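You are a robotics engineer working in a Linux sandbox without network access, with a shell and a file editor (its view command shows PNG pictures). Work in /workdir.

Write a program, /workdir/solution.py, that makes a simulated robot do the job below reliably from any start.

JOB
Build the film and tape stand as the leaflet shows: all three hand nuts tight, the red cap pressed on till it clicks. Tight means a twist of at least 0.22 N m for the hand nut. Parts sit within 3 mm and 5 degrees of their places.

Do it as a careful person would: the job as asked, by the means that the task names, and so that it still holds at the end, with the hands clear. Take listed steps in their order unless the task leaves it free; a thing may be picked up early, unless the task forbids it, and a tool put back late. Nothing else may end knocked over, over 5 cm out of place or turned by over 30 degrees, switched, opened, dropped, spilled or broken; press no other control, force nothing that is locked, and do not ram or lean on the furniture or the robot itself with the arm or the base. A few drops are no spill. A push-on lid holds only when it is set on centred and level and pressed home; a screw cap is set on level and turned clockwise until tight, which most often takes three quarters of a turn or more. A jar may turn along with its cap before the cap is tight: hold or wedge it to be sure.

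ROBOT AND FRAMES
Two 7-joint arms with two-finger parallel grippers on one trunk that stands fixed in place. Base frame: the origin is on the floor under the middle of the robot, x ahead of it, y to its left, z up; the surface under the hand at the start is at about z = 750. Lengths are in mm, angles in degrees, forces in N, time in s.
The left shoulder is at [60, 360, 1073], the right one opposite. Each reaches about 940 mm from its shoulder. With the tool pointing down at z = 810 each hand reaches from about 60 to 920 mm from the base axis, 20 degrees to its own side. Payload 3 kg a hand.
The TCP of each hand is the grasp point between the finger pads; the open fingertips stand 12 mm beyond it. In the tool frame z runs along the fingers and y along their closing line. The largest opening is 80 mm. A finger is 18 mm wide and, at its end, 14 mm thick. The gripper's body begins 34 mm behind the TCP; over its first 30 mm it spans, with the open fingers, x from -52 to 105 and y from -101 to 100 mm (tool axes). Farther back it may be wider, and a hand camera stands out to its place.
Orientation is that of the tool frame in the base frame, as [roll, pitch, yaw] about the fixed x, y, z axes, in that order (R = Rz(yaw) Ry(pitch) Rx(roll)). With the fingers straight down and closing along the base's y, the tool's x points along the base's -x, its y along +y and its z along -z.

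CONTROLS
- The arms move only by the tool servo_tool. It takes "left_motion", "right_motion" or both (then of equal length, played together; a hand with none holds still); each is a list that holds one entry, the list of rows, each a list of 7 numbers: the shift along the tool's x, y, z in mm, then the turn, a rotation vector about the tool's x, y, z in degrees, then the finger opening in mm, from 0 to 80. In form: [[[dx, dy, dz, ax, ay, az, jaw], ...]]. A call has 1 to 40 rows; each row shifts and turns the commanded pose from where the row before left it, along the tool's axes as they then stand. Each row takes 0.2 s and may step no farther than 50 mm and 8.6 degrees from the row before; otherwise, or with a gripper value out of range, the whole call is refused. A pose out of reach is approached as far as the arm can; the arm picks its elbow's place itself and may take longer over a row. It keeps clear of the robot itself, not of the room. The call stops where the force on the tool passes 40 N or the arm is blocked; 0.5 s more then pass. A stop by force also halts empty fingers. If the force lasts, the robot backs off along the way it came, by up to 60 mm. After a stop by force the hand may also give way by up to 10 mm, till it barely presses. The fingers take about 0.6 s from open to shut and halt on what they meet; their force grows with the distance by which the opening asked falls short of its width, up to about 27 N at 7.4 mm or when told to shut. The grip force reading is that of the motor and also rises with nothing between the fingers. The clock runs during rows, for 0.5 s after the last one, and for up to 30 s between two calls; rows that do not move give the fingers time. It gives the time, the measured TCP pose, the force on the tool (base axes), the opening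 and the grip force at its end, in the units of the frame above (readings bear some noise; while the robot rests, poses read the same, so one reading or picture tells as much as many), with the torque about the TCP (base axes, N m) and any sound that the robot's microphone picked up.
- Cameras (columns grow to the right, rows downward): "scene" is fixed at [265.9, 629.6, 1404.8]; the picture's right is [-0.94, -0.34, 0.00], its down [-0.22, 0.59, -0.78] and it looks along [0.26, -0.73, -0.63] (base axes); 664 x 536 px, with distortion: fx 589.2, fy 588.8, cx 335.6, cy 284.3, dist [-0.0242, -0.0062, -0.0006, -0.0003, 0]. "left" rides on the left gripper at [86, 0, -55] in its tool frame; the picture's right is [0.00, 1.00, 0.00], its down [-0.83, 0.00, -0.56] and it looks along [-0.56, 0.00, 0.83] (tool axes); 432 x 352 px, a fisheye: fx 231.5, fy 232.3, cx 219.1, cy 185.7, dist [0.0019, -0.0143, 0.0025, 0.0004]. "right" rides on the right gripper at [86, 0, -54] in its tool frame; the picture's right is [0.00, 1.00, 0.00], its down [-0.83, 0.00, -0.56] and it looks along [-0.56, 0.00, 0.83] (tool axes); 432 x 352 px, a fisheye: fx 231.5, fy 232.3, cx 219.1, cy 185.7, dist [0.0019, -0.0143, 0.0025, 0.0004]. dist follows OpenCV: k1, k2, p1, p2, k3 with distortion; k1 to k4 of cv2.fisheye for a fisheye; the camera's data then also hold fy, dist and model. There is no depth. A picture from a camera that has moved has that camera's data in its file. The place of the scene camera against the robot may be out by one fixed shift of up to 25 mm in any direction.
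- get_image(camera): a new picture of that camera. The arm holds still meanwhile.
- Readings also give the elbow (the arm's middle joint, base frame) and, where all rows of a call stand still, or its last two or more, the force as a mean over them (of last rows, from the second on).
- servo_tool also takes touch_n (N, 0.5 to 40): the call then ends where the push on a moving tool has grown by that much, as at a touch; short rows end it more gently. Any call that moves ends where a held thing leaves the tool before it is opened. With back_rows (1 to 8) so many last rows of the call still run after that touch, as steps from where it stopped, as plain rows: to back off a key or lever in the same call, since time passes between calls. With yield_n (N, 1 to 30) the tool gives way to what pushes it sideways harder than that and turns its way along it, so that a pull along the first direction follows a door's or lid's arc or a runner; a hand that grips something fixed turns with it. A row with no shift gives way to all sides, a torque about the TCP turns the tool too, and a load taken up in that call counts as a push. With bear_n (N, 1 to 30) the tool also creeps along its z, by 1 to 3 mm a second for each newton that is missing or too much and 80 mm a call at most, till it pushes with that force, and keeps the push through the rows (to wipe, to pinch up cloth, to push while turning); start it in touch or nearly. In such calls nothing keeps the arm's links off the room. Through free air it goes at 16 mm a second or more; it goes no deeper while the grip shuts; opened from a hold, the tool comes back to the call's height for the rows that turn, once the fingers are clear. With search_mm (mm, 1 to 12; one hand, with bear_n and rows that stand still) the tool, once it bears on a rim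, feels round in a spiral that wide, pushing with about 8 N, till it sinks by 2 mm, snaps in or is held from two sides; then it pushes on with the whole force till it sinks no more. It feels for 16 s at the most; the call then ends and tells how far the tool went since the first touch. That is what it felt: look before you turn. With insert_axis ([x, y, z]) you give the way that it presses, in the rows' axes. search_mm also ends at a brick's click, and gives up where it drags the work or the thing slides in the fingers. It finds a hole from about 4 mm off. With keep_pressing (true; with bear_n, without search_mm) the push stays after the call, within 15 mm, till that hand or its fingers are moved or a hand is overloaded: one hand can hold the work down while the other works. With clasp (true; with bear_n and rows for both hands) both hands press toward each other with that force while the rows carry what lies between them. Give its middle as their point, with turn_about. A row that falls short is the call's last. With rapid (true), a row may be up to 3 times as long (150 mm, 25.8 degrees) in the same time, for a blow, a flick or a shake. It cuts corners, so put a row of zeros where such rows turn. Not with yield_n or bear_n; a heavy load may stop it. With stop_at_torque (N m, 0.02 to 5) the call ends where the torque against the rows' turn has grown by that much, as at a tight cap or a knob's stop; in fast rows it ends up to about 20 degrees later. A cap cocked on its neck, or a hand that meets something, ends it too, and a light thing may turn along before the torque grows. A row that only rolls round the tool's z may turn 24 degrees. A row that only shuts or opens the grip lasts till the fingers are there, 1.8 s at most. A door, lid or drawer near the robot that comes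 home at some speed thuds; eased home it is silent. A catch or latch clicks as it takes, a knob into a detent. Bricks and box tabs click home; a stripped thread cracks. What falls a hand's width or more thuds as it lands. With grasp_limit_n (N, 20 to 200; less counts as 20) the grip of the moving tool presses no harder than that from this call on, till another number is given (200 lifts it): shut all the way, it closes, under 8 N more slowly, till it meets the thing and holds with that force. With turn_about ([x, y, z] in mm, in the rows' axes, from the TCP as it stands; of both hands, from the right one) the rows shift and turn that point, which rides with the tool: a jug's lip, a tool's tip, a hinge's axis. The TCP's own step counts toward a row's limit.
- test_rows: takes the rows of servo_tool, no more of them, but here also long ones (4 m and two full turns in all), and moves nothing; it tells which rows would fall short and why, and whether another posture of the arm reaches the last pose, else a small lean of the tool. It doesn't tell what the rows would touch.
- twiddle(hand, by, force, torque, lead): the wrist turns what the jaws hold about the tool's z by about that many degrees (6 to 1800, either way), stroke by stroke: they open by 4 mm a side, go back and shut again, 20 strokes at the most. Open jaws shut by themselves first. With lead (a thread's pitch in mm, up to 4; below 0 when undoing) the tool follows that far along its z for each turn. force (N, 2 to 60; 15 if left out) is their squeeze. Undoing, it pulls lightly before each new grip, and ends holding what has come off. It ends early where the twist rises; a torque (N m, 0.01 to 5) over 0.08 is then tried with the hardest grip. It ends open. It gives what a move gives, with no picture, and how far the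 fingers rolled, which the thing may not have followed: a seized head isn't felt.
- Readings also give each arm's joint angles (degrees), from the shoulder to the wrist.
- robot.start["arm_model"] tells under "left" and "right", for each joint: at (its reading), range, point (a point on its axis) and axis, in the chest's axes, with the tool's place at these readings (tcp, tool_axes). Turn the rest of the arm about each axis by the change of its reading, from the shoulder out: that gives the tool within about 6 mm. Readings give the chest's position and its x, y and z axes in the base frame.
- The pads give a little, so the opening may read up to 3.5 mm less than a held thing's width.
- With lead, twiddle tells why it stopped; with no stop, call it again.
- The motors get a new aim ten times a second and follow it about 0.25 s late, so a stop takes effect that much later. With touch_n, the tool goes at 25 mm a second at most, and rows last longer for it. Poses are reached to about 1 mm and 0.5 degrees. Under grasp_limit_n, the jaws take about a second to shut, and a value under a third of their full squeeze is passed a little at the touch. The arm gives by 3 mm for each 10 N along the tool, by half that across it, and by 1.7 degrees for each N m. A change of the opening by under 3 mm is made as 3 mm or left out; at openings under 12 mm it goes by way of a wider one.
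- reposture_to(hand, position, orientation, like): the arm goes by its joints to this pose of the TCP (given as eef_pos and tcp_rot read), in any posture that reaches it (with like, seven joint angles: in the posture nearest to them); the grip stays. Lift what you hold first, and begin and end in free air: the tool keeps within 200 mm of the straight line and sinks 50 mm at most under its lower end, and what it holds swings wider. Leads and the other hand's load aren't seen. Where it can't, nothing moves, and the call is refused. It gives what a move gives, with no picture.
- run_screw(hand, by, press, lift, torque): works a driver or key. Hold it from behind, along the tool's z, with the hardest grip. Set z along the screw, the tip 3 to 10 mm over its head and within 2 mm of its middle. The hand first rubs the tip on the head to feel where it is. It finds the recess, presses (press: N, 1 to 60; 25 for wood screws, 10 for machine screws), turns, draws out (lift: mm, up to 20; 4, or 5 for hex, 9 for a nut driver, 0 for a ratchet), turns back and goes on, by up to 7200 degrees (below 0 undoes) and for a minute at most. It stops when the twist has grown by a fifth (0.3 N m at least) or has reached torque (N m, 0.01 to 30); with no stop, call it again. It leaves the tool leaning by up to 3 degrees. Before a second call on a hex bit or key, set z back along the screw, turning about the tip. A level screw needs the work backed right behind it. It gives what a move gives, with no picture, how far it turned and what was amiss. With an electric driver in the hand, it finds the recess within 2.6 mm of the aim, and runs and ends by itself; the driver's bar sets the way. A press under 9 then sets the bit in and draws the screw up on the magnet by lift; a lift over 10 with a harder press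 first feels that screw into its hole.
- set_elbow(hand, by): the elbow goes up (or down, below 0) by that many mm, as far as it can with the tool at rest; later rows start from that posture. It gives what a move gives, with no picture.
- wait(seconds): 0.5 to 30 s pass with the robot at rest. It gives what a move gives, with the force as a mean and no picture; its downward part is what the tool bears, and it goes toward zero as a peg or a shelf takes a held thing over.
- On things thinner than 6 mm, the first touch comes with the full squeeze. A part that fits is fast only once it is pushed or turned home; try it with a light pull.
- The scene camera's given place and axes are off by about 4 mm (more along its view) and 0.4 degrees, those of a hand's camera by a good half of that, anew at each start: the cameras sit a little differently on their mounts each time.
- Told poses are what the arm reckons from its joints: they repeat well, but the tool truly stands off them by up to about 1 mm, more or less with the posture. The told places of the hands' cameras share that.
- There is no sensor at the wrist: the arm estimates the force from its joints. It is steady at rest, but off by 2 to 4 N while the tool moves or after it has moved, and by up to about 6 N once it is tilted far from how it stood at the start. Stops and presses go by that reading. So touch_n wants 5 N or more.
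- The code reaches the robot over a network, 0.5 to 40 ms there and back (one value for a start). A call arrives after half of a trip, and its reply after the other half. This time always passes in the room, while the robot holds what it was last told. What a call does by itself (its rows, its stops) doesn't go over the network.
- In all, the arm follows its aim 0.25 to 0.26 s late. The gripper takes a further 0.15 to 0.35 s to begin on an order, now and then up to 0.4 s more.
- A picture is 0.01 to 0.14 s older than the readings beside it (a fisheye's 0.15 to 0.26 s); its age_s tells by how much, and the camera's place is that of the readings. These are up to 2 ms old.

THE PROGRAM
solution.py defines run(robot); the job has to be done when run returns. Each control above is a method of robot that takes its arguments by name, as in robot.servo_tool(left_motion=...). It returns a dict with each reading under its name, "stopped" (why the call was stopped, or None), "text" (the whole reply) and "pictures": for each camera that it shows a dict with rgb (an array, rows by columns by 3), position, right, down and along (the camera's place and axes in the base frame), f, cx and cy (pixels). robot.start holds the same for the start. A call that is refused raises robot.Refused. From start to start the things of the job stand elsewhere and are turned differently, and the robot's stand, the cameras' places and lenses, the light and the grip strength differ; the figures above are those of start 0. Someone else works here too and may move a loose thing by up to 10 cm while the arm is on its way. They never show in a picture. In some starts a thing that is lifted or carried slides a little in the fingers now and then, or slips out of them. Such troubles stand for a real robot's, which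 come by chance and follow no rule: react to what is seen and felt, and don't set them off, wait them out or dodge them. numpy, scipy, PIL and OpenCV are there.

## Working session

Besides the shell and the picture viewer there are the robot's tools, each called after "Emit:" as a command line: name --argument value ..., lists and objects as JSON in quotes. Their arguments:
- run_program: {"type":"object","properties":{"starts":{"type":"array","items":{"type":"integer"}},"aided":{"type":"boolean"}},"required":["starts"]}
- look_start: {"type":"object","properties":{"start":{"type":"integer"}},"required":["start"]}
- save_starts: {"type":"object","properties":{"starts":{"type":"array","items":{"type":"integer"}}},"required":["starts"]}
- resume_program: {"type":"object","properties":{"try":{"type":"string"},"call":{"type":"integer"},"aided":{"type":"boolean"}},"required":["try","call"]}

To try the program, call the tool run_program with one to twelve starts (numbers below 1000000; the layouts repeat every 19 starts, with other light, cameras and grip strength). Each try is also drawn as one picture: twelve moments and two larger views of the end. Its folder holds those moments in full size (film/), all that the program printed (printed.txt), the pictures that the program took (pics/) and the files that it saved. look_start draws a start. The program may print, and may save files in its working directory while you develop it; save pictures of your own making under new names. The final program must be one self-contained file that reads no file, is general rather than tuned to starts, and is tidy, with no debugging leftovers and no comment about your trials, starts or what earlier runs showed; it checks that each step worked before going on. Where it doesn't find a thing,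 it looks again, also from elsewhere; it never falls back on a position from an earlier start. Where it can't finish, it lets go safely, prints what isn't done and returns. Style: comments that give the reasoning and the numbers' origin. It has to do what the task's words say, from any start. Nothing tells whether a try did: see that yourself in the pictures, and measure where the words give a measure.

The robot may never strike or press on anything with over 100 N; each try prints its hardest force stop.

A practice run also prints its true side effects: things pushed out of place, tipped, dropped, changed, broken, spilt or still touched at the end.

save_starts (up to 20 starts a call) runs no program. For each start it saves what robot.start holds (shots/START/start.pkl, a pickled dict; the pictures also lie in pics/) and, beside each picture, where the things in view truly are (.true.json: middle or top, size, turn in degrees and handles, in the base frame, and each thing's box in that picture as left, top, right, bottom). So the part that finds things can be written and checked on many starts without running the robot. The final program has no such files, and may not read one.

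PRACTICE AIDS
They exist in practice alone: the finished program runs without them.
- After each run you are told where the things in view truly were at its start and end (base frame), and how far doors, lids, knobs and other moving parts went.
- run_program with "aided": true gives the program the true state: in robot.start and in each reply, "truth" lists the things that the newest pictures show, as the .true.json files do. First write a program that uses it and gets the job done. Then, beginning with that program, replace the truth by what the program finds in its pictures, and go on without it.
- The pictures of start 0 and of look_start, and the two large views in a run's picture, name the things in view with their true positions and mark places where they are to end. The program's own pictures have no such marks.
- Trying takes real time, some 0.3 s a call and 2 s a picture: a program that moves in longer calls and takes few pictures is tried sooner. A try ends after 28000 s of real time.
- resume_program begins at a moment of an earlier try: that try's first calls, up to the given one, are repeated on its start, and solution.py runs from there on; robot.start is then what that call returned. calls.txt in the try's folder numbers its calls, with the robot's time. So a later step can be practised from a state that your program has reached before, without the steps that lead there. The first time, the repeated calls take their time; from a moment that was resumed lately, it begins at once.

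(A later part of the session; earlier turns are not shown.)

Emit:
run_program --starts '[68,69,70,71,72,73,74,79,80,84,85,94]'

```text
start 68: the program ran to its end; ended at 1191 s after 352 calls; force stops 0; side effects: none; picture: runs/037_start68/film.png
truly, at the start (base frame, mm): tape hub middle [419.0, 212.0, 780.0], turned 16.0 degrees; clear tape roll middle [733.0, 349.0, 780.0], turned -123.0 degrees; cover disc middle [513.0, -285.0, 765.0], turned -90.0 degrees; tape hub middle [439.0, 343.0, 782.0], turned -73.0 degrees; red tape roll middle [668.0, 196.0, 780.0], turned -90.0 degrees; cover disc middle [513.0, -409.0, 765.0], turned -90.0 degrees; brake pad middle [800.0, -341.0, 754.0], turned -134.0 degrees; film seat middle [626.0, -361.0, 766.0], turned 178.0 degrees; black film roll middle [736.0, -482.0, 804.0], turned 49.0 degrees; film cone middle [634.0, -198.0, 772.0], turned 38.0 degrees; brass spacer middle [614.0, 16.0, 763.0], turned 70.0 degrees; film guide middle [713.0, -340.0, 806.0], turned -90.0 degrees; pin cap middle [691.0, 2.0, 764.0], turned -74.0 degrees; hand nut middle [692.0, -102.0, 764.0], turned 147.0 degrees; hand nut middle [705.0, 80.0, 764.0], turned -124.0 degrees; hand nut middle [623.0, 91.0, 764.0], turned 135.0 degrees
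truly, at the end (base frame, mm): clear tape roll middle [522.0, 76.0, 793.0], turned -117.0 degrees; cover disc middle [524.0, -36.0, 828.0], turned -76.0 degrees; red tape roll middle [523.0, -37.0, 793.0], turned -175.0 degrees; cover disc middle [523.0, 76.0, 828.0], turned -73.0 degrees; brake pad middle [538.0, -168.0, 770.0], turned -145.0 degrees; film seat middle [538.0, -168.0, 784.0], turned 179.0 degrees; black film roll middle [538.0, -168.0, 829.0], turned 49.0 degrees; film cone middle [537.0, -168.0, 881.0], turned 34.0 degrees; brass spacer middle [537.0, -167.0, 905.0], turned 61.0 degrees; film guide middle [483.0, -117.0, 816.0], turned -135.0 degrees; pin cap middle [483.0, -118.0, 875.0], turned -74.0 degrees; hand nut middle [523.0, 75.0, 846.0], turned 137.0 degrees; hand nut middle [523.0, -37.0, 846.0], turned 166.0 degrees; hand nut middle [538.0, -168.0, 920.0], turned 115.0 degrees; teal t-shirt middle [321.0, -636.0, 787.0], its own corners (two of the hem, then the upper outer ends) [[320.0, -716.0, 752.0], [309.0, -642.0, 751.0], [414.0, -587.0, 751.0], [238.0, -690.0, 751.0]], the middle of its top edge [334.0, -552.0, 755.0], 19% lying open; washcloth middle [530.0, -598.0, 772.0], its own corners [[519.0, -646.0, 753.0], [591.0, -558.0, 753.0], [496.0, -577.0, 789.0], [437.0, -668.0, 753.0]], 28% lying open
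[16] END t 1190.7 calls 352 pics 101 cpu 72

start 69: the program ran to its end; ended at 1160 s after 341 calls; force stops 0; side effects: none; picture: runs/037_start69/film.png
truly, at the start (base frame, mm): tape hub middle [531.0, 149.0, 782.0], turned 99.0 degrees; clear tape roll middle [755.0, 293.0, 780.0], turned 67.0 degrees; cover disc middle [563.0, -335.0, 765.0], turned -90.0 degrees; tape hub middle [579.0, 287.0, 782.0], turned 0.0 degrees; red tape roll middle [718.0, 146.0, 780.0], turned -90.0 degrees; cover disc middle [560.0, -483.0, 765.0], turned -154.0 degrees; brake pad middle [760.0, -315.0, 760.0], turned -90.0 degrees; film seat middle [831.0, -398.0, 760.0], turned -24.0 degrees; black film roll middle [683.0, -512.0, 806.0], turned 17.0 degrees; film cone middle [673.0, -308.0, 772.0], turned -90.0 degrees; brass spacer middle [781.0, -19.0, 763.0], turned 11.0 degrees; film guide middle [763.0, -390.0, 806.0], turned -90.0 degrees; pin cap middle [685.0, -206.0, 764.0], turned -115.0 degrees; hand nut middle [686.0, -105.0, 764.0], turned 97.0 degrees; hand nut middle [770.0, -149.0, 764.0], turned 71.0 degrees; hand nut middle [768.0, -86.0, 764.0], turned -172.0 degrees
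truly, at the end (base frame, mm): tape hub middle [572.0, 25.0, 792.0], turned 100.0 degrees; clear tape roll middle [572.0, 25.0, 793.0], turned 73.0 degrees; cover disc middle [573.0, -87.0, 828.0], turned 169.0 degrees; tape hub middle [573.0, -88.0, 792.0], turned 31.0 degrees; red tape roll middle [573.0, -89.0, 793.0], turned -178.0 degrees; cover disc middle [572.0, 24.0, 828.0], turned -138.0 degrees; film seat middle [587.0, -218.0, 784.0], turned -28.0 degrees; black film roll middle [586.0, -218.0, 829.0], turned 13.0 degrees; film cone middle [587.0, -218.0, 881.0], turned -89.0 degrees; brass spacer middle [587.0, -219.0, 905.0], turned 3.0 degrees; film guide middle [533.0, -168.0, 816.0], turned -95.0 degrees; pin cap middle [533.0, -169.0, 875.0], turned -85.0 degrees; hand nut middle [573.0, -87.0, 846.0], turned -9.0 degrees; hand nut middle [572.0, 25.0, 846.0], turned 55.0 degrees; hand nut middle [587.0, -218.0, 920.0], turned 175.0 degrees; teal t-shirt middle [371.0, -686.0, 787.0], its own corners (two of the hem, then the upper outer ends) [[371.0, -766.0, 752.0], [360.0, -692.0, 751.0], [465.0, -637.0, 751.0], [289.0, -740.0, 751.0]], the middle of its top edge [384.0, -602.0, 755.0], 19% lying open
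[16] END t 1160.0 calls 341 pics 93 cpu 61

start 70: the program ran to its end; ended at 1801 s after 854 calls; force stops 1, the hardest at 48 N; side effects: none; picture: runs/037_start70/film.png
truly, at the start (base frame, mm): tape hub middle [536.0, 172.0, 782.0], turned -40.0 degrees; clear tape roll middle [718.0, 278.0, 780.0], turned -90.0 degrees; cover disc middle [563.0, -335.0, 765.0], turned -90.0 degrees; tape hub middle [544.0, 311.0, 782.0], turned -87.0 degrees; red tape roll middle [718.0, 146.0, 780.0], turned -90.0 degrees; cover disc middle [563.0, -459.0, 765.0], turned -90.0 degrees; brake pad middle [738.0, -314.0, 760.0], turned -157.0 degrees; film seat middle [817.0, -412.0, 764.0], turned 100.0 degrees; black film roll middle [729.0, -495.0, 806.0], turned -54.0 degrees; film cone middle [697.0, -133.0, 772.0], turned 45.0 degrees; brass spacer middle [712.0, -209.0, 763.0], turned 142.0 degrees; film guide middle [763.0, -390.0, 806.0], turned -90.0 degrees; pin cap middle [700.0, -249.0, 764.0], turned -117.0 degrees; hand nut middle [751.0, -9.0, 764.0], turned -129.0 degrees; hand nut middle [726.0, 55.0, 764.0], turned 135.0 degrees; hand nut middle [698.0, -18.0, 764.0], turned -90.0 degrees
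truly, at the end (base frame, mm): tape hub middle [574.0, 26.0, 792.0], turned -41.0 degrees; clear tape roll middle [573.0, 26.0, 793.0], turned -88.0 degrees; cover disc middle [574.0, -87.0, 828.0], turned 169.0 degrees; tape hub middle [574.0, -87.0, 792.0], turned -59.0 degrees; red tape roll middle [574.0, -87.0, 793.0], turned -153.0 degrees; cover disc middle [574.0, 25.0, 828.0], turned -95.0 degrees; brake pad middle [588.0, -218.0, 770.0], turned -114.0 degrees; film seat middle [588.0, -219.0, 784.0], turned 98.0 degrees; black film roll middle [574.0, -219.0, 844.0], turned -127.0 degrees; film cone middle [364.0, -89.0, 766.0], turned 40.0 degrees; brass spacer middle [713.0, -209.0, 763.0], turned 142.0 degrees; film guide middle [534.0, -168.0, 816.0], turned -32.0 degrees; pin cap middle [701.0, -249.0, 764.0], turned -117.0 degrees; hand nut middle [752.0, -9.0, 764.0], turned -129.0 degrees; hand nut middle [727.0, 55.0, 764.0], turned 135.0 degrees; hand nut middle [699.0, -18.0, 764.0], turned -90.0 degrees
[4] ! STOP c 125 stopped in row 20 (left hand): the held thing left the tool; the commanded pose is now the measured one
[4] the left hand did not get through: stopped in row 20 (left hand): the held thing left the tool; the commanded pose is now the measured one
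[5] ! STOP c 172 stopped in row 7 (left hand): the held thing left the tool; the commanded pose is now the measured one
[5] the left hand did not get through: stopped in row 7 (left hand): the held thing left the tool; the commanded pose is now the measured one
[10] the film cone does not go on its post
[10] the film cone does not go on its post
[10] ! STOP c 468 stopped in row 5 (right hand): the held thing left the tool; the commanded pose is now the measured one
[10] the film cone has slipped out of the fingers
[10] the film cone does not go on its post
[10] the film cone does not go on its post
[10] the film cone does not go on its post
[10] the film cone does not go on its post
[10] ! STOP c 853 stopped in row 3 (right hand): the force on the tool passed its limit at 48 N (the readings are from after the stop); the commanded pose is now the me
[10] stopped, as the film cone is not home on its post; not done:
[10] END t 1801.2 calls 854 pics 291 cpu 129

start 71: the program ran to its end; ended at 1084 s after 322 calls; force stops 0; side effects: none; picture: runs/037_start71/film.png
truly, at the start (base frame, mm): tape hub middle [523.0, 200.0, 782.0], turned -90.0 degrees; clear tape roll middle [733.0, 327.0, 780.0], turned 166.0 degrees; cover disc middle [513.0, -285.0, 765.0], turned -90.0 degrees; tape hub middle [439.0, 321.0, 782.0], turned 100.0 degrees; red tape roll middle [668.0, 196.0, 780.0], turned -90.0 degrees; cover disc middle [514.0, -454.0, 765.0], turned 96.0 degrees; brake pad middle [637.0, -357.0, 760.0], turned -109.0 degrees; film seat middle [788.0, -404.0, 760.0], turned -119.0 degrees; black film roll middle [669.0, -485.0, 804.0], turned 95.0 degrees; film cone middle [644.0, -220.0, 772.0], turned -90.0 degrees; brass spacer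 middle [616.0, 23.0, 763.0], turned -10.0 degrees; film guide middle [713.0, -340.0, 806.0], turned -90.0 degrees; pin cap middle [668.0, -39.0, 764.0], turned 100.0 degrees; hand nut middle [633.0, 105.0, 764.0], turned -90.0 degrees; hand nut middle [703.0, 100.0, 764.0], turned -90.0 degrees; hand nut middle [646.0, -79.0, 764.0], turned 180.0 degrees
truly, at the end (base frame, mm): clear tape roll middle [522.0, 75.0, 793.0], turned 168.0 degrees; cover disc middle [522.0, -37.0, 828.0], turned -172.0 degrees; red tape roll middle [522.0, -38.0, 793.0], turned -65.0 degrees; cover disc middle [522.0, 76.0, 828.0], turned 120.0 degrees; brake pad middle [536.0, -168.0, 770.0], turned -110.0 degrees; film seat middle [536.0, -167.0, 784.0], turned -115.0 degrees; black film roll middle [536.0, -168.0, 829.0], turned 95.0 degrees; film cone middle [536.0, -168.0, 881.0], turned -98.0 degrees; brass spacer middle [537.0, -168.0, 905.0], turned -10.0 degrees; film guide middle [482.0, -118.0, 816.0], turned -40.0 degrees; pin cap middle [482.0, -118.0, 875.0], turned 49.0 degrees; hand nut middle [536.0, -168.0, 920.0], turned -107.0 degrees; hand nut middle [522.0, -37.0, 846.0], turned -154.0 degrees; hand nut middle [522.0, 75.0, 846.0], turned 169.0 degrees; teal t-shirt middle [321.0, -636.0, 787.0], its own corners (two of the hem, then the upper outer ends) [[321.0, -716.0, 752.0], [310.0, -642.0, 751.0], [415.0, -587.0, 751.0], [239.0, -690.0, 751.0]], the middle of its top edge [334.0, -552.0, 755.0], 19% lying open; washcloth middle [530.0, -598.0, 772.0], its own corners [[519.0, -646.0, 753.0], [591.0, -558.0, 753.0], [496.0, -577.0, 789.0], [437.0, -668.0, 753.0]], 28% lying open
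truly, parts that move: right drawer of the table slides from 0 (shut) to 310 (open) mm: 0 at the start, 0 to 0 on the way, 0 at the end
[16] END t 1083.7 calls 322 pics 90 cpu 54

start 72: the program ran to its end; ended at 789 s after 431 calls; force stops 0; side effects: none; picture: runs/037_start72/film.png
truly, at the start (base frame, mm): tape hub middle [573.0, 150.0, 782.0], turned -90.0 degrees; clear tape roll middle [781.0, 296.0, 780.0], turned 146.0 degrees; cover disc middle [563.0, -335.0, 765.0], turned -90.0 degrees; tape hub middle [500.0, 347.0, 782.0], turned 48.0 degrees; red tape roll middle [718.0, 146.0, 780.0], turned -90.0 degrees; cover disc middle [546.0, -485.0, 765.0], turned -42.0 degrees; brake pad middle [858.0, -346.0, 754.0], turned -180.0 degrees; film seat middle [683.0, -395.0, 766.0], turned -90.0 degrees; black film roll middle [735.0, -500.0, 806.0], turned 48.0 degrees; film cone middle [680.0, -114.0, 772.0], turned -82.0 degrees; brass spacer middle [763.0, -159.0, 763.0], turned 100.0 degrees; film guide middle [763.0, -390.0, 806.0], turned -90.0 degrees; pin cap middle [742.0, -224.0, 764.0], turned -26.0 degrees; hand nut middle [683.0, 55.0, 764.0], turned -90.0 degrees; hand nut middle [741.0, 54.0, 764.0], turned 120.0 degrees; hand nut middle [757.0, -39.0, 764.0], turned 94.0 degrees
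truly, at the end (base frame, mm): tape hub middle [572.0, 25.0, 792.0], turned -85.0 degrees; clear tape roll middle [572.0, 25.0, 793.0], turned 148.0 degrees; cover disc middle [563.0, -335.0, 765.0], turned -90.0 degrees; tape hub middle [573.0, -87.0, 792.0], turned 87.0 degrees; red tape roll middle [573.0, -87.0, 793.0], turned -64.0 degrees; cover disc middle [546.0, -485.0, 765.0], turned -42.0 degrees; brake pad middle [587.0, -218.0, 770.0], turned -110.0 degrees; film seat middle [587.0, -218.0, 784.0], turned -93.0 degrees; black film roll middle [731.0, -155.0, 784.0], turned 149.0 degrees; film cone middle [668.0, -93.0, 772.0], turned -84.0 degrees; brass spacer middle [766.0, -161.0, 763.0], turned 99.0 degrees; film guide middle [763.0, -390.0, 806.0], turned -90.0 degrees; pin cap middle [742.0, -224.0, 764.0], turned -26.0 degrees; hand nut middle [683.0, 55.0, 764.0], turned -90.0 degrees; hand nut middle [741.0, 54.0, 764.0], turned 120.0 degrees; hand nut middle [757.0, -39.0, 764.0], turned 94.0 degrees
[6] ! STOP c 168 stopped in row 22 (right hand): the held thing left the tool; the commanded pose is now the measured one
[6] the right hand did not get through: stopped in row 22 (right hand): the held thing left the tool; the commanded pose is now the measured one
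[6] a black film roll is lost
[6] a black film roll is lost
[6] a black film roll is lost
[6] a black film roll is lost
[6] a black film roll is lost
[6] a black film roll is lost
[6] stopped, as the black film roll is not home on its post; not done:
[6] END t 788.8 calls 431 pics 165 cpu 76

start 73: the program ran to its end; ended at 416 s after 223 calls; force stops 0; side effects: none; picture: runs/037_start73/film.png
truly, at the start (base frame, mm): tape hub middle [573.0, 200.0, 782.0], turned -90.0 degrees; clear tape roll middle [640.0, 330.0, 780.0], turned 94.0 degrees; cover disc middle [563.0, -285.0, 765.0], turned -90.0 degrees; tape hub middle [508.0, 336.0, 782.0], turned -163.0 degrees; red tape roll middle [783.0, 308.0, 780.0], turned -11.0 degrees; cover disc middle [563.0, -409.0, 765.0], turned -90.0 degrees; brake pad middle [883.0, -361.0, 754.0], turned 75.0 degrees; film seat middle [741.0, -281.0, 766.0], turned 68.0 degrees; black film roll middle [719.0, -445.0, 806.0], turned 124.0 degrees; film cone middle [700.0, -107.0, 772.0], turned 162.0 degrees; brass spacer middle [702.0, -12.0, 763.0], turned -142.0 degrees; film guide middle [763.0, -340.0, 806.0], turned -90.0 degrees; pin cap middle [748.0, -10.0, 764.0], turned 130.0 degrees; hand nut middle [772.0, -85.0, 764.0], turned 84.0 degrees; hand nut middle [702.0, 158.0, 764.0], turned 15.0 degrees; hand nut middle [758.0, 152.0, 764.0], turned 126.0 degrees
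truly, at the end (base frame, mm): tape hub middle [573.0, 74.0, 792.0], turned -90.0 degrees; clear tape roll middle [572.0, 74.0, 793.0], turned 89.0 degrees; cover disc middle [563.0, -285.0, 765.0], turned -90.0 degrees; tape hub middle [573.0, -37.0, 792.0], turned -133.0 degrees; red tape roll middle [572.0, -37.0, 793.0], turned 18.0 degrees; cover disc middle [573.0, 74.0, 828.0], turned -107.0 degrees; brake pad middle [587.0, -168.0, 770.0], turned 15.0 degrees; film seat middle [588.0, -168.0, 784.0], turned 72.0 degrees; black film roll middle [588.0, -167.0, 829.0], turned 120.0 degrees; film cone middle [700.0, -107.0, 772.0], turned 162.0 degrees; brass spacer middle [702.0, -12.0, 763.0], turned -142.0 degrees; film guide middle [763.0, -340.0, 806.0], turned -90.0 degrees; pin cap middle [748.0, -10.0, 764.0], turned 130.0 degrees; hand nut middle [772.0, -85.0, 764.0], turned 84.0 degrees; hand nut middle [702.0, 158.0, 764.0], turned 15.0 degrees; hand nut middle [758.0, 152.0, 764.0], turned 126.0 degrees
[7] the right hand did not get through: out of reach
[7] the right hand did not get through: out of reach
[7] the right hand did not get through: out of reach
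[7] the right hand did not get through: out of reach
[7] the right hand did not get through: out of reach
[7] the right hand did not get through: out of reach
[7] stopped, as the cover disc is not home on its post; not done:
[7] END t 416.3 calls 223 pics 61 cpu 27

start 74: the program ran to its end; ended at 1164 s after 345 calls; force stops 0; side effects: none; picture: runs/037_start74/film.png
truly, at the start (base frame, mm): tape hub middle [427.0, 93.0, 781.0], turned 177.0 degrees; clear tape roll middle [668.0, 228.0, 780.0], turned -90.0 degrees; cover disc middle [513.0, -385.0, 765.0], turned -90.0 degrees; tape hub middle [451.0, 267.0, 782.0], turned 116.0 degrees; red tape roll middle [668.0, 96.0, 780.0], turned -90.0 degrees; cover disc middle [507.0, -544.0, 765.0], turned 114.0 degrees; brake pad middle [809.0, -477.0, 754.0], turned 26.0 degrees; film seat middle [633.0, -445.0, 766.0], turned -90.0 degrees; black film roll middle [611.0, -567.0, 806.0], turned -4.0 degrees; film cone middle [623.0, -358.0, 772.0], turned -90.0 degrees; brass spacer middle [622.0, -165.0, 763.0], turned 71.0 degrees; film guide middle [713.0, -440.0, 806.0], turned -90.0 degrees; pin cap middle [724.0, -123.0, 764.0], turned -110.0 degrees; hand nut middle [708.0, -171.0, 764.0], turned -141.0 degrees; hand nut middle [662.0, -230.0, 764.0], turned -69.0 degrees; hand nut middle [671.0, -22.0, 764.0], turned 178.0 degrees
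truly, at the end (base frame, mm): clear tape roll middle [522.0, -24.0, 793.0], turned -85.0 degrees; cover disc middle [522.0, -137.0, 828.0], turned -176.0 degrees; red tape roll middle [522.0, -138.0, 793.0], turned 174.0 degrees; cover disc middle [522.0, -24.0, 828.0], turned 88.0 degrees; film seat middle [537.0, -267.0, 784.0], turned -91.0 degrees; black film roll middle [537.0, -267.0, 829.0], turned -4.0 degrees; film cone middle [537.0, -268.0, 881.0], turned -98.0 degrees; brass spacer middle [537.0, -268.0, 905.0], turned 52.0 degrees; film guide middle [482.0, -218.0, 816.0], turned -42.0 degrees; pin cap middle [483.0, -218.0, 875.0], turned -143.0 degrees; hand nut middle [523.0, -25.0, 846.0], turned -163.0 degrees; hand nut middle [537.0, -268.0, 920.0], turned -82.0 degrees; hand nut middle [523.0, -137.0, 846.0], turned 138.0 degrees; teal t-shirt middle [321.0, -736.0, 787.0], its own corners (two of the hem, then the upper outer ends) [[320.0, -816.0, 752.0], [309.0, -742.0, 751.0], [414.0, -687.0, 751.0], [238.0, -790.0, 751.0]], the middle of its top edge [334.0, -652.0, 755.0], 19% lying open; washcloth middle [530.0, -698.0, 772.0], its own corners [[519.0, -746.0, 753.0], [591.0, -658.0, 753.0], [496.0, -677.0, 789.0], [437.0, -768.0, 753.0]], 28% lying open
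[16] END t 1163.8 calls 345 pics 97 cpu 59

start 79: the program ran to its end; ended at 446 s after 238 calls; force stops 0; side effects: none; picture: runs/037_start79/film.png
truly, at the start (base frame, mm): tape hub middle [573.0, 150.0, 782.0], turned -90.0 degrees; clear tape roll middle [806.0, 303.0, 779.0], turned -5.0 degrees; cover disc middle [563.0, -335.0, 765.0], turned -90.0 degrees; tape hub middle [535.0, 324.0, 782.0], turned -49.0 degrees; red tape roll middle [713.0, 162.0, 780.0], turned 159.0 degrees; cover disc middle [563.0, -459.0, 765.0], turned -90.0 degrees; brake pad middle [872.0, -444.0, 754.0], turned -107.0 degrees; film seat middle [686.0, -429.0, 766.0], turned 170.0 degrees; black film roll middle [706.0, -517.0, 806.0], turned 15.0 degrees; film cone middle [684.0, -303.0, 772.0], turned -173.0 degrees; brass spacer middle [692.0, -154.0, 763.0], turned -29.0 degrees; film guide middle [763.0, -390.0, 806.0], turned -90.0 degrees; pin cap middle [756.0, 0.0, 764.0], turned -162.0 degrees; hand nut middle [686.0, -18.0, 764.0], turned 45.0 degrees; hand nut middle [674.0, 45.0, 764.0], turned 179.0 degrees; hand nut middle [724.0, -101.0, 764.0], turned 28.0 degrees
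truly, at the end (base frame, mm): tape hub middle [572.0, 25.0, 792.0], turned -89.0 degrees; clear tape roll middle [572.0, 25.0, 793.0], turned -1.0 degrees; cover disc middle [573.0, -87.0, 828.0], turned 169.0 degrees; tape hub middle [573.0, -87.0, 792.0], turned -23.0 degrees; red tape roll middle [573.0, -88.0, 793.0], turned -173.0 degrees; cover disc middle [573.0, 25.0, 828.0], turned -95.0 degrees; brake pad middle [587.0, -218.0, 770.0], turned -130.0 degrees; film seat middle [587.0, -219.0, 784.0], turned -147.0 degrees; black film roll middle [587.0, -218.0, 829.0], turned 13.0 degrees; film cone middle [684.0, -303.0, 772.0], turned -173.0 degrees; brass spacer middle [692.0, -154.0, 763.0], turned -29.0 degrees; film guide middle [763.0, -390.0, 806.0], turned -90.0 degrees; pin cap middle [756.0, 0.0, 764.0], turned -162.0 degrees; hand nut middle [686.0, -18.0, 764.0], turned 45.0 degrees; hand nut middle [674.0, 45.0, 764.0], turned 179.0 degrees; hand nut middle [724.0, -101.0, 764.0], turned 28.0 degrees
[8] the right hand did not get through: out of reach
[8] the right hand did not get through: out of reach
[8] the right hand did not get through: out of reach
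[8] the right hand did not get through: out of reach
[8] the right hand did not get through: out of reach
[8] the right hand did not get through: out of reach
[8] stopped, as the cover disc is not home on its post; not done:
[8] END t 445.6 calls 238 pics 63 cpu 31

start 80: the program ran to its end; ended at 1149 s after 351 calls; force stops 0; side effects: none; picture: runs/037_start80/film.png
truly, at the start (base frame, mm): tape hub middle [523.0, 200.0, 782.0], turned -90.0 degrees; clear tape roll middle [721.0, 335.0, 780.0], turned -21.0 degrees; cover disc middle [513.0, -285.0, 765.0], turned -90.0 degrees; tape hub middle [454.0, 400.0, 781.0], turned 78.0 degrees; red tape roll middle [685.0, 194.0, 780.0], turned -171.0 degrees; cover disc middle [513.0, -409.0, 765.0], turned -90.0 degrees; brake pad middle [653.0, -339.0, 760.0], turned 17.0 degrees; film seat middle [737.0, -412.0, 766.0], turned -9.0 degrees; black film roll middle [612.0, -463.0, 806.0], turned 62.0 degrees; film cone middle [623.0, -258.0, 772.0], turned -90.0 degrees; brass spacer middle [661.0, -11.0, 763.0], turned -103.0 degrees; film guide middle [713.0, -340.0, 806.0], turned -90.0 degrees; pin cap middle [718.0, -150.0, 764.0], turned -40.0 degrees; hand nut middle [709.0, -16.0, 764.0], turned 133.0 degrees; hand nut middle [714.0, -83.0, 764.0], turned 127.0 degrees; hand nut middle [630.0, -162.0, 764.0], turned -107.0 degrees
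truly, at the end (base frame, mm): tape hub middle [523.0, 75.0, 792.0], turned -91.0 degrees; clear tape roll middle [524.0, 74.0, 793.0], turned -19.0 degrees; cover disc middle [522.0, -37.0, 828.0], turned 179.0 degrees; red tape roll middle [523.0, -38.0, 793.0], turned 100.0 degrees; cover disc middle [523.0, 75.0, 828.0], turned -73.0 degrees; brake pad middle [537.0, -169.0, 770.0], turned 14.0 degrees; film seat middle [536.0, -168.0, 784.0], turned -3.0 degrees; black film roll middle [536.0, -168.0, 829.0], turned 63.0 degrees; film cone middle [537.0, -168.0, 881.0], turned -89.0 degrees; brass spacer middle [537.0, -168.0, 905.0], turned -99.0 degrees; film guide middle [482.0, -118.0, 816.0], turned -39.0 degrees; pin cap middle [482.0, -118.0, 875.0], turned -48.0 degrees; hand nut middle [523.0, -37.0, 846.0], turned 75.0 degrees; hand nut middle [523.0, 75.0, 846.0], turned 113.0 degrees; hand nut middle [536.0, -168.0, 920.0], turned -129.0 degrees; teal t-shirt middle [321.0, -636.0, 787.0], its own corners (two of the hem, then the upper outer ends) [[320.0, -716.0, 752.0], [309.0, -642.0, 751.0], [414.0, -587.0, 751.0], [238.0, -690.0, 751.0]], the middle of its top edge [334.0, -552.0, 755.0], 19% lying open
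[16] END t 1148.8 calls 351 pics 96 cpu 65

start 84: the program ran to its end; ended at 948 s after 516 calls; force stops 0; side effects: none; picture: runs/037_start84/film.png
truly, at the start (base frame, mm): tape hub middle [623.0, 200.0, 782.0], turned -90.0 degrees; clear tape roll middle [732.0, 349.0, 780.0], turned -166.0 degrees; cover disc middle [613.0, -285.0, 765.0], turned -90.0 degrees; tape hub middle [526.0, 325.0, 781.0], turned -58.0 degrees; red tape roll middle [768.0, 196.0, 780.0], turned -90.0 degrees; cover disc middle [613.0, -409.0, 765.0], turned -90.0 degrees; brake pad middle [940.0, -326.0, 754.0], turned 131.0 degrees; film seat middle [733.0, -345.0, 766.0], turned -90.0 degrees; black film roll middle [752.0, -465.0, 806.0], turned 77.0 degrees; film cone middle [723.0, -258.0, 772.0], turned -90.0 degrees; brass spacer middle [764.0, -164.0, 763.0], turned -7.0 degrees; film guide middle [813.0, -340.0, 806.0], turned -90.0 degrees; pin cap middle [714.0, 16.0, 764.0], turned -25.0 degrees; hand nut middle [757.0, 110.0, 764.0], turned 159.0 degrees; hand nut middle [766.0, -14.0, 764.0], turned -80.0 degrees; hand nut middle [820.0, -51.0, 764.0], turned -90.0 degrees
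truly, at the end (base frame, mm): tape hub middle [622.0, 75.0, 792.0], turned -92.0 degrees; clear tape roll middle [622.0, 74.0, 793.0], turned -173.0 degrees; cover disc middle [613.0, -285.0, 765.0], turned -90.0 degrees; tape hub middle [623.0, -37.0, 792.0], turned -68.0 degrees; red tape roll middle [622.0, -38.0, 793.0], turned -69.0 degrees; cover disc middle [613.0, -409.0, 765.0], turned -90.0 degrees; film seat middle [637.0, -168.0, 784.0], turned -93.0 degrees; black film roll middle [401.0, -139.0, 778.0], turned 60.0 degrees; film cone middle [723.0, -258.0, 772.0], turned -90.0 degrees; brass spacer middle [764.0, -164.0, 763.0], turned -7.0 degrees; film guide middle [425.0, -318.0, 800.0], turned -86.0 degrees; pin cap middle [714.0, 16.0, 764.0], turned -25.0 degrees; hand nut middle [757.0, 110.0, 764.0], turned 159.0 degrees; hand nut middle [766.0, -14.0, 764.0], turned -80.0 degrees; hand nut middle [820.0, -51.0, 764.0], turned -90.0 degrees; stand leaflet middle [952.0, -40.0, 883.0], turned -90.0 degrees
[1] ! STOP c 119 stopped in row 6 (left hand): the held thing left the tool; the commanded pose is now the measured one
[1] the left hand did not get through: stopped in row 6 (left hand): the held thing left the tool; the commanded pose is now the measured one
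[6] ! STOP c 256 stopped in row 7 (right hand): the held thing left the tool; the commanded pose is now the measured one
[6] the right hand did not get through: stopped in row 7 (right hand): the held thing left the tool; the commanded pose is now the measured one
[6] a black film roll is lost
[6] a black film roll is lost
[6] a black film roll is lost
[6] a black film roll is lost
[6] a black film roll is lost
[6] a black film roll is lost
[6] stopped, as the black film roll is not home on its post; not done:
[6] END t 948.4 calls 516 pics 194 cpu 93

start 85: the program ran to its end; ended at 1149 s after 344 calls; force stops 0; side effects: none; picture: runs/037_start85/film.png
truly, at the start (base frame, mm): tape hub middle [523.0, 150.0, 782.0], turned -90.0 degrees; clear tape roll middle [723.0, 293.0, 780.0], turned 40.0 degrees; cover disc middle [513.0, -335.0, 765.0], turned -90.0 degrees; tape hub middle [489.0, 328.0, 782.0], turned 45.0 degrees; red tape roll middle [668.0, 146.0, 780.0], turned -90.0 degrees; cover disc middle [513.0, -459.0, 765.0], turned -90.0 degrees; brake pad middle [710.0, -315.0, 760.0], turned -90.0 degrees; film seat middle [813.0, -439.0, 760.0], turned -156.0 degrees; black film roll middle [652.0, -500.0, 806.0], turned 13.0 degrees; film cone middle [703.0, -93.0, 772.0], turned 159.0 degrees; brass spacer middle [703.0, -196.0, 763.0], turned -94.0 degrees; film guide middle [713.0, -390.0, 806.0], turned -90.0 degrees; pin cap middle [643.0, -85.0, 764.0], turned -103.0 degrees; hand nut middle [637.0, 34.0, 764.0], turned 61.0 degrees; hand nut middle [694.0, 7.0, 764.0], turned 71.0 degrees; hand nut middle [623.0, -230.0, 764.0], turned 19.0 degrees
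truly, at the end (base frame, mm): tape hub middle [522.0, 25.0, 792.0], turned -79.0 degrees; clear tape roll middle [522.0, 25.0, 793.0], turned 41.0 degrees; cover disc middle [522.0, -87.0, 828.0], turned -180.0 degrees; red tape roll middle [523.0, -88.0, 793.0], turned -114.0 degrees; cover disc middle [522.0, 25.0, 828.0], turned -70.0 degrees; film seat middle [537.0, -218.0, 784.0], turned -157.0 degrees; black film roll middle [537.0, -219.0, 829.0], turned 7.0 degrees; film cone middle [537.0, -218.0, 881.0], turned 165.0 degrees; brass spacer middle [536.0, -218.0, 905.0], turned -96.0 degrees; film guide middle [483.0, -168.0, 816.0], turned -93.0 degrees; pin cap middle [483.0, -168.0, 875.0], turned -72.0 degrees; hand nut middle [522.0, 25.0, 846.0], turned 50.0 degrees; hand nut middle [522.0, -87.0, 846.0], turned 71.0 degrees; hand nut middle [537.0, -218.0, 920.0], turned 13.0 degrees; teal t-shirt middle [321.0, -686.0, 787.0], its own corners (two of the hem, then the upper outer ends) [[320.0, -766.0, 752.0], [309.0, -692.0, 751.0], [414.0, -637.0, 751.0], [238.0, -740.0, 751.0]], the middle of its top edge [334.0, -602.0, 755.0], 19% lying open; washcloth middle [530.0, -648.0, 772.0], its own corners [[519.0, -696.0, 753.0], [591.0, -608.0, 753.0], [496.0, -627.0, 789.0], [437.0, -718.0, 753.0]], 28% lying open
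[16] END t 1149.4 calls 344 pics 96 cpu 60

start 94: the program ran to its end; ended at 1321 s after 410 calls; force stops 0; side effects: none; picture: runs/037_start94/film.png
truly, at the start (base frame, mm): tape hub middle [523.0, 200.0, 782.0], turned -90.0 degrees; clear tape roll middle [757.0, 349.0, 779.0], turned 103.0 degrees; cover disc middle [513.0, -285.0, 765.0], turned -90.0 degrees; tape hub middle [508.0, 384.0, 782.0], turned 104.0 degrees; red tape roll middle [668.0, 196.0, 780.0], turned -90.0 degrees; cover disc middle [513.0, -409.0, 765.0], turned -90.0 degrees; brake pad middle [824.0, -346.0, 754.0], turned 65.0 degrees; film seat middle [627.0, -271.0, 766.0], turned 61.0 degrees; black film roll middle [763.0, -434.0, 804.0], turned 145.0 degrees; film cone middle [708.0, -112.0, 772.0], turned -74.0 degrees; brass spacer middle [616.0, -44.0, 763.0], turned 150.0 degrees; film guide middle [713.0, -340.0, 806.0], turned -90.0 degrees; pin cap middle [722.0, -27.0, 764.0], turned 18.0 degrees; hand nut middle [675.0, -26.0, 764.0], turned -14.0 degrees; hand nut middle [662.0, 93.0, 764.0], turned -97.0 degrees; hand nut middle [637.0, -183.0, 764.0], turned -143.0 degrees
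truly, at the end (base frame, mm): clear tape roll middle [522.0, 75.0, 793.0], turned 102.0 degrees; cover disc middle [523.0, -37.0, 828.0], turned 180.0 degrees; red tape roll middle [523.0, -37.0, 793.0], turned -63.0 degrees; cover disc middle [522.0, 75.0, 828.0], turned -73.0 degrees; brake pad middle [537.0, -168.0, 770.0], turned 62.0 degrees; film seat middle [537.0, -168.0, 784.0], turned 70.0 degrees; black film roll middle [536.0, -168.0, 829.0], turned 151.0 degrees; film cone middle [537.0, -167.0, 881.0], turned -74.0 degrees; brass spacer middle [537.0, -168.0, 905.0], turned 170.0 degrees; film guide middle [483.0, -117.0, 816.0], turned -33.0 degrees; pin cap middle [483.0, -118.0, 875.0], turned 10.0 degrees; hand nut middle [523.0, 75.0, 846.0], turned -32.0 degrees; hand nut middle [523.0, -37.0, 846.0], turned -144.0 degrees; hand nut middle [537.0, -168.0, 920.0], turned -158.0 degrees; teal t-shirt middle [321.0, -636.0, 787.0], its own corners (two of the hem, then the upper outer ends) [[320.0, -716.0, 752.0], [309.0, -642.0, 751.0], [414.0, -587.0, 751.0], [238.0, -690.0, 751.0]], the middle of its top edge [334.0, -552.0, 755.0], 19% lying open; washcloth middle [530.0, -598.0, 772.0], its own corners [[519.0, -646.0, 753.0], [591.0, -558.0, 753.0], [496.0, -577.0, 789.0], [437.0, -668.0, 753.0]], 28% lying open
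[3] the jaws missed the film seat
[16] END t 1320.8 calls 410 pics 120 cpu 82
```

```bash
cd /workdir; W=260 dev/lg 037_start73 7 99 | head -24; W=260 dev/lg 037_start79 8 99 | head -20; grep -c JOINTS runs/037_*/log.txt
```

```text
STEP 7 cover disc clear t=348 c183 cpu=24 resume@182
  grip v56 right cover disc m=[ 562.5 -407.7  764.5] ax=[0. 0.] r=1.17 tcp=[ 562.5 -407.7  772.1] yaw=-3 lean=[-0.  0.] spare=289
    r t=356 c187 touch [ 562.2 -407.6  772.4] y-4 F[-0.7 -0.1  3.3] w42.9 g0.0  
    r t=358 c188 jaw [ 562.2 -407.6  772.4] y-4 F[-0.7 -0.3  3.1] w21.2 g38.0  
  load v57 foot=[-0.4  0.5 16.8] ax=[ 0.2 -0.2] r=1.03
    JOINTS [163.6, -87.9, -89.2, 93.7, -87.8, 90.6, 98.4] ['right hand out of reach, approached as far as the arm can: row 36 (row 36: joint 1 at its end (1 is at the shoulder); short by 5.0 mm and 0.0 degrees)']
    JOINTS [163.9, -87.9, -89.2, 93.2, -87.4, 90.8, 98.4] ['right hand out of reach, approached as far as the arm can: row 1 (row 1: joint 1 at its end (1 is at the shoulder); short by 3.0 mm and 0.0 degrees)']
  load v58 foot=[-0.5  1.  16.8] ax=[ 0.1 -0.3] r=1.00
  base v58 [574.7 -40.8 765.8   0.2] 
    JOINTS [163.8, -91.0, -88.5, 93.3, -91.1, 91.6, 98.4] []
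    JOINTS [163.8, -91.1, -88.7, 93.2, -91.2, 91.4, 98.4] ['right hand out of reach, approached as far as the arm can: row 2 (row 2: joint 1 at its end (1 is at the shoulder); short by 3.0 mm and 0.0 degrees)']
    r t=372 c195 touch [573.8  71.6 869.3] y-21 F[1.3 0.7 0.7] w21.2 g37.5  
  load v59 foot=[-0.4  0.9 17.2] ax=[ 0.1 -0.2] r=1.05
  base v59 [573.6 -41.2 765.7   0.1] 
    JOINTS [163.8, -91.1, -89.6, 93.2, -90.9, 90.2, 98.2] ['right hand out of reach, approached as far as the arm can: row 3 (row 3: joint 1 at its end (1 is at the shoulder); short by 0.0 mm and 0.0 degrees)']
    r t=386 c197 search [573.3  72.9 862.8] y-21 F[-0.2  3.9  0.6] w21.2 g37.5  
    JOINTS [163.8, -90.4, -91.8, 93.1, -90.5, 87.9, 98.2] []
    r t=388 c198 touch [573.7  73.1 849.1] y-21 F[ 1.  -1.5 -1. ] w21.2 g38.0  T
  load v60 foot=[-0.5  0.8 16.6] ax=[-0.  -0.3] r=1.05
  base v60 [573.6 -41.2 765.7   0.1] 
    JOINTS [163.9, -90.8, -93.1, 93.1, -91.0, 86.6, 98.3] ['right hand out of reach, approached as far as the arm can: row 3 (row 3: joint 1 at its end (1 is at the shoulder); short by 0.0 mm and 0.0 degrees)']
    r t=392 c200 search [572.7  73.6 835.9] y-21 F[-1.8 -0.4  3.2] w21.2 g37.2  TWO
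    JOINTS [163.9, -90.8, -93.1, 93.1, -91.0, 86.6, 98.3] []
    r t=394 c201 jaw [572.6  73.6 835.9] y-21 F[-1.5 -0.2  2.3] w37.1 g0.1  
STEP 8 cover disc fragile t=380 c197 cpu=27 resume@196
    JOINTS [109.0, -59.5, -108.7, 129.8, -75.3, 57.6, 13.0] []
  grip v59 right cover disc m=[ 561.9 -335.9  765.3] ax=[-0.  0.] r=1.16 tcp=[ 561.9 -335.9  773. ] yaw=37 lean=[ 0. -0.] spare=291
    JOINTS [109.0, -59.5, -108.7, 129.8, -75.3, 57.6, 13.0] []
    JOINTS [112.4, -62.3, -114.5, 128.0, -80.0, 54.9, 14.8] []
    r t=388 c201 touch [ 562.4 -336.1  773.5] y36 F[0.9 0.5 0.9] w43.0 g0.1  
    JOINTS [112.4, -62.2, -114.5, 128.1, -80.0, 54.9, 14.8] []
    r t=389 c202 jaw [ 562.3 -336.1  773.5] y36 F[1.  0.5 0.9] w21.1 g38.6  
    JOINTS [108.2, -58.4, -107.4, 130.2, -73.8, 57.9, 12.4] []
  load v60 foot=[ 0.5  0.1 17.7] ax=[ 0.1 -0. ] r=1.08
  load v61 foot=[ 0.4 -0.5 16.8] ax=[ 0.1 -0.1] r=0.96
  base v61 [572.4 -90.6 766.1  -0.1] 
    r t=403 c208 touch [572.7 -86.9 849.6] y-66 F[-0.2  1.9  0.1] w20.9 g38.6  T
  load v62 foot=[-1.  -1.  16.7] ax=[-0.6 -0.1] r=1.16
  base v62 [572.3 -90.5 765.8   0. ] 
    JOINTS [162.9, -37.1, -134.4, 117.9, -40.1, 42.0, 119.4] ['right hand out of reach, approached as far as the arm can: row 3 (row 3: joint 1, 7 at its end (1 is at the shoulder); short by 0.0 mm and 0.0 degrees)']
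    r t=413 c210 search [573.1 -86.5 838.1] y-65 F[1.1 1.2 0.3] w20.9 g39.0  
    r t=415 c211 jaw [573.1 -86.5 838.2] y-65 F[1.9 0.7 0. ] w36.9 g0.1  
    JOINTS [163.8, -30.8, -130.2, 118.6, -33.3, 45.3, 119.1] ['right hand out of reach, approached as far as the arm can: row 3 (row 3: joint 1, 7 at its end (1 is at the shoulder); short by 22.0 mm and 1.0 degrees)']
    JOINTS [163.6, -31.1, -129.6, 118.3, -32.7, 45.8, 118.4] ['right hand out of reach, approached as far as the arm can: row 1 (row 1: joint 1, 7 at its end (1 is at the shoulder); short by 17.0 mm and 0.0 degrees)']
runs/037_start68/log.txt:10
runs/037_start69/log.txt:0
runs/037_start70/log.txt:0
runs/037_start71/log.txt:0
runs/037_start72/log.txt:0
runs/037_start73/log.txt:32
runs/037_start74/log.txt:47
runs/037_start79/log.txt:20
runs/037_start80/log.txt:7
runs/037_start84/log.txt:0
runs/037_start85/log.txt:0
runs/037_start94/log.txt:14
```

```bash
cd /workdir && W=170 dev/lg 037_start70 4 11 | grep -v "^ *\[(" | head -120
```

```text
STEP 4 red tape roll fragile t=208 c114 cpu=17 resume@113
  grip v39 left red tape roll m=[651.8 194.  780.2] ax=[ 0. -0.] r=1.16 tcp=[637.6 152.4 806.7] yaw=-19 lean=[0. 0.] spare=187
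    l t=224 c121 touch [638.1 152.  806.7] y-19 F[-0.1  2.5  2.8] w34.4 g0.1  
    l t=225 c122 jaw [638.  152.1 806.7] y-19 F[0.  2.2 2.5] w12.0 g43.9  
  load v40 foot=[ 0.1 44.3 50.4] ax=[-0.2 -0.1] r=0.99
! STOP c 125 stopped in row 20 (left hand): the held thi LEFT
    l t=232 c125 move [397.6  60.2 850.6] y-52 F[-0.2  2.6  1.5] w0.0 g34.3  LEFT
the left hand did not get through: stopped in row 20 (left hand): the held thi LEFT
    l t=233 c126 jaw [397.5  60.1 850.6] y-52 F[0.2 2.  2. ] w0.0 g34.1  
    l t=234 c127 jaw [397.5  60.1 850.6] y-52 F[0.3 2.  2. ] w19.0 g0.0  
  base v41 [574.3 -89.9 766.1  -0.1] 
  base v42 [574.7 -89.9 766.2  -0. ] 
  base v43 [574.6 -89.7 765.9  -0.1] 
RISE None
SURVEY 12 of 12 [] 
  grip v50 left red tape roll m=[442.9 115.7 774. ] ax=[ 0. -0.] r=1.08 tcp=[445.9 159.6 800.5] yaw=-4 lean=[0. 0.] spare=363
    l t=281 c153 touch [445.2 159.5 800.1] y-4 F[0.4 0.  1.1] w34.0 g0.1  
    l t=282 c154 jaw [445.2 159.5 800.1] y-4 F[ 0.8 -0.1  1.5] w11.8 g44.4  
  load v51 foot=[ -1.2 -43.4  50. ] ax=[-0.2 -0.1] r=0.92
  load v52 foot=[ -1.1 -43.   50.5] ax=[-0.2 -0.1] r=1.09
  base v52 [574.4 -89.6 765.9  -0.1] 
    l t=298 c160 touch [597.2 -50.5 819.1] y-33 F[-1.3  1.1  1.5] w11.6 g43.8  
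    l t=300 c161 jaw [597.2 -50.4 819.1] y-33 F[-0.6  0.3  0.7] w19.6 g0.1  
  base v53 [574.6 -89.8 766.1   0.1] 
RISE -0.1
STEP 5 clear tape roll clear t=303 c164 cpu=26 resume@163
  grip v54 left clear tape roll m=[719.5 278.3 780.3] ax=[ 0. -0.] r=1.06 tcp=[742.4 315.8 806.8] yaw=-31 lean=[0. 0.] spare=117
    l t=312 c168 touch [741.6 315.7 806.8] y-32 F[-0.4  2.4  2.2] w33.8 g0.1  
    l t=313 c169 jaw [741.5 315.7 806.7] y-32 F[-0.9  2.8  2.2] w11.4 g44.0  
  load v55 foot=[ -0.8 -43.5  51.1] ax=[ 0.1 -0. ] r=0.84
! STOP c 172 stopped in row 7 (left hand): the held thi LEFT
    l t=317 c172 move [744.5 208.5 850.7] y-32 F[1.1 0.  0.4] w0.0 g34.0  LEFT
the left hand did not get through: stopped in row 7 (left hand): the held thi LEFT
    l t=318 c173 jaw [744.5 208.6 850.7] y-32 F[ 0.6 -0.2  1.3] w0.0 g33.8  
    l t=319 c174 jaw [744.5 208.6 850.7] y-32 F[ 0.6 -0.1  1.3] w19.0 g0.0  
  base v56 [574.9 -89.9 766.    0. ] 
  base v57 [574.9 -89.6 766.    0.1] 
  base v58 [574.6 -90.1 765.8  -0. ] 
RISE None
SURVEY 11 of 11 [] 
  grip v65 left clear tape roll m=[721.2 207.4 781. ] ax=[ 0. -0.] r=1.06 tcp=[717.3 251.2 807.5] yaw=5 lean=[0. 0.] spare=135
    l t=366 c200 touch [717.3 252.1 808.4] y5 F[0.8 1.1 1.3] w33.8 g0.0  
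    l t=367 c201 jaw [717.4 252.1 806.9] y5 F[0.5 1.  0.8] w12.2 g43.7  
  load v66 foot=[ -1.6 -43.8  51.1] ax=[0.5 0.3] r=0.82
  load v67 foot=[ -1.5 -43.6  51.1] ax=[0.5 0.4] r=0.83
  base v67 [575.1 -89.7 765.9   0. ] 
    l t=383 c207 touch [568.7  68.7 820.1] y6 F[-0.8 -0.7  1.4] w12.2 g44.0  T
    l t=385 c208 jaw [568.4  69.5 820. ] y6 F[0.5 0.4 1.3] w19.2 g0.0  
  base v68 [574.6 -89.8 766.1   0.1] 
RISE -0.6
STEP 6 black film roll film t=389 c211 cpu=33 resume@210
  grip v69 right black film roll m=[ 728.3 -495.2  805.4] ax=[0. 0.] r=1.19 tcp=[ 728.3 -495.2  856.7] yaw=1 lean=[-0.  0.] spare=122
    r t=401 c217 touch [ 728.1 -494.5  856.5] y1 F[-0.9  1.1  2. ] w77.0 g0.0  
    r t=403 c218 jaw [ 728.  -494.5  856.5] y1 F[-0.9  1.   1.7] w54.6 g43.8  
  load v70 foot=[ -0.2  -0.7 100.7] ax=[-0.1  0.2] r=1.01
  load v71 foot=[ -0.2  -0.7 100.9] ax=[-0.1  0.3] r=0.99
  base v71 [571.7 -90.6 765.9   0.2] 
    r t=423 c225 touch [ 585.4 -217.5  893.2] y7 F[-0.6  2.4 -0.4] w54.6 g44.3  
    r t=424 c226 jaw [ 585.4 -217.5  893.2] y7 F[-0.4  2.3  0.7] w70.6 g0.0  
  base v72 [571.2 -90.2 765.9   0.4] 
RISE -0.7
STEP 7 cover disc clear t=428 c229 cpu=35 resume@228
  grip v73 right cover disc m=[ 561.8 -458.8  765.3] ax=[-0.  0.] r=1.23 tcp=[ 561.8 -458.8  773. ] yaw=1 lean=[ 0. -0.] spare=282
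    r t=436 c233 touch [ 560.4 -458.4  773.3] y2 F[-1.4  1.1  0.1] w43.6 g0.1  
    r t=438 c234 jaw [ 560.3 -458.5  773.3] y2 F[-0.7  1.2 -0.2] w21.2 g44.3  
  load v74 foot=[-1.6 -0.1 17.1] ax=[ 0.3 -0.3] r=1.13
  load v75 foot=[-1.5 -0.5 17. ] ax=[ 0.3 -0.2] r=1.14
  base v75 [571.4 -89.7 766.1   0.3] 
    r t=452 c240 touch [567.2  26.7 868.5] y-3 F[-1.6  2.5  0.9] w21.2 g43.3  T
  load v76 foot=[-1.3 -0.2 17. ] ax=[ 0.3 -0.3] r=1.18
  base v76 [571.6 -89.5 766.    0.3] 
    r t=458 c242 search [570.5  25.  835.7] y-3 F[-1.7  0.8  0.2] w21.2 g44.1  TWO
    r t=460 c243 jaw [570.6  25.  835.7] y-3 F[-1.8  1.  -0.3] w37.2 g0.0  
  base v77 [572.  -89.9 766.    0.2] 
RISE 0.2
STEP 8 cover disc fragile t=463 c246 cpu=38 resume@245
  grip v78 right cover disc m=[ 561.9 -335.4  765.3] ax=[-0.  0.] r=1.19 tcp=[ 561.9 -335.4  772.9] yaw=37 lean=[-0. -0.] spare=291
    r t=471 c250 touch [ 562.  -335.5  773.2] y37 F[-2.2  2.2  1. ] w43.0 g0.1  
    r t=473 c251 jaw [ 561.9 -335.6  773.2] y37 F[-2.3  2.1  1. ] w20.8 g44.1  
  load v79 foot=[-0.1  0.7 17.1] ax=[ 0.1 -0.2] r=1.11
  load v80 foot=[-0.1  0.1 16.4] ax=[ 0.1 -0.2] r=0.97
  base v80 [572.1 -90.5 765.6   0.1] 
    r t=485 c257 touch [572.1 -87.8 868.2] y-65 F[ 0.5  0.9 -0.3] w20.8 g44.5  T
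  load v81 foot=[-0.4 -0.6 16.3] ax=[ 0.1 -0.2] r=1.12
  base v81 [571.9 -90.4 765.7   0.1] 
    r t=491 c259 search [571.9 -86.3 836. ] y-65 F[0.1 0.9 0.7] w20.8 g43.8  TWO
    r t=492 c260 jaw [571.9 -86.3 836. ] y-65 F[ 0.1  1.1 -0.3] w36.8 g0.0  
  base v82 [571.9 -90.  765.9   0.1] 
RISE 0.1
STEP 9 film guide pin t=495 c263 cpu=41 resume@262
  grip v83 right film guide m=[ 762.2 -390.3  805.4] ax=[-0.  0.] r=1.19 tcp=[ 762.2 -390.3  851.4] yaw=-64 lean=[-0. -0.] spare=101
    r t=503 c267 touch [ 762.4 -389.8  851. ] y-64 F[-1.5  1.8 -0.7] w42.8 g0.1  
    r t=505 c268 jaw [ 762.4 -389.8  851.1] y-64 F[-1.6  1.9 -0.7] w19.8 g44.2  
  load v84 foot=[-0.  -0.8 95.8] ax=[-0.2  0.2] r=1.16
  load v85 foot=[ 0.5 -0.9 96.2] ax=[-0.6  0.2] r=1.24
  base v85 [571.6 -90.5 765.8   0.1] 
    r t=524 c274 touch [ 533.  -167.3  861.2] y-8 F[-1.2  0.   0.8] w19.8 g44.5  T
    r t=526 c275 jaw [ 533.8 -166.9  861. ] y-8 F[-1.5  0.9  0.1] w37.8 g0.1  
  base v86 [572.  -90.1 765.9   0.1] 
RISE -0.2
STEP 10 film cone film t=529 c278 cpu=43 resume@277
  grip v87 right film cone m=[ 695.9 -133.5  771.9] ax=[ 0. -0.] r=1.17 tcp=[ 695.9 -133.5  787.4] yaw=170 lean=[ 0. -0.] spare=124
    r t=540 c282 touch [ 696.8 -132.3  787.4] y170 F[-0.2  2.2  0.3] w41.8 g0.0  
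    r t=542 c283 jaw [ 696.8 -132.4  787.1] y170 F[0.  2.  0.4] w20.8 g44.2  
  load v88 foot=[-0.8  1.1 32.2] ax=[-0.  -0.1] r=0.99
  load v89 foot=[-4.1  1.1 31.7] ax=[ 5.5 -0. ] r=1.17
  base v89 [571.8 -90.2 765.9   0.1] 
    r t=552 c289 touch [ 589.  -215.9  957.3] y166 F[0.5 0.7 1. ] w20.8 g43.4  T
  load v90 foot=[-4.   1.1 32. ] ax=[ 5.5 -0. ] r=1.04
  base v90 [572.1 -90.5 765.8   0.1] 
    r t=562 c291 search [ 585.  -217.2  937.5] y166 F[-1.2  2.1 -0.9] w20.8 g43.8  TWO
  load v91 foot=[-4.   1.2 32.8] ax=[ 5.4 -0. ] r=1.03
  base v91 [572.2 -90.3 765.9   0. ] 
    r t=570 c296 touch [ 588.4 -219.3  957.5] y91 F[-1.   0.1  0.3] w20.8 g43.9  T
  load v92 foot=[-4.   0.9 33. ] ax=[ 5.4 -0. ] r=0.98
  base v92 [571.9 -90.2 765.9   0.1] 
    r t=578 c298 search [ 586.8 -215.9  938.2] y91 F[-0.1  0.4 -0.5] w20.8 g44.3  TWO
    r t=579 c299 touch [ 586.7 -215.8  938.2] y91 F[ 0.1  0.2 -1.2] w20.8 g44.3  T
  load v93 foot=[-4.   1.1 33.4] ax=[ 5.4 -0. ] r=0.89
  base v93 [572.  -90.2 765.8   0. ] 
```

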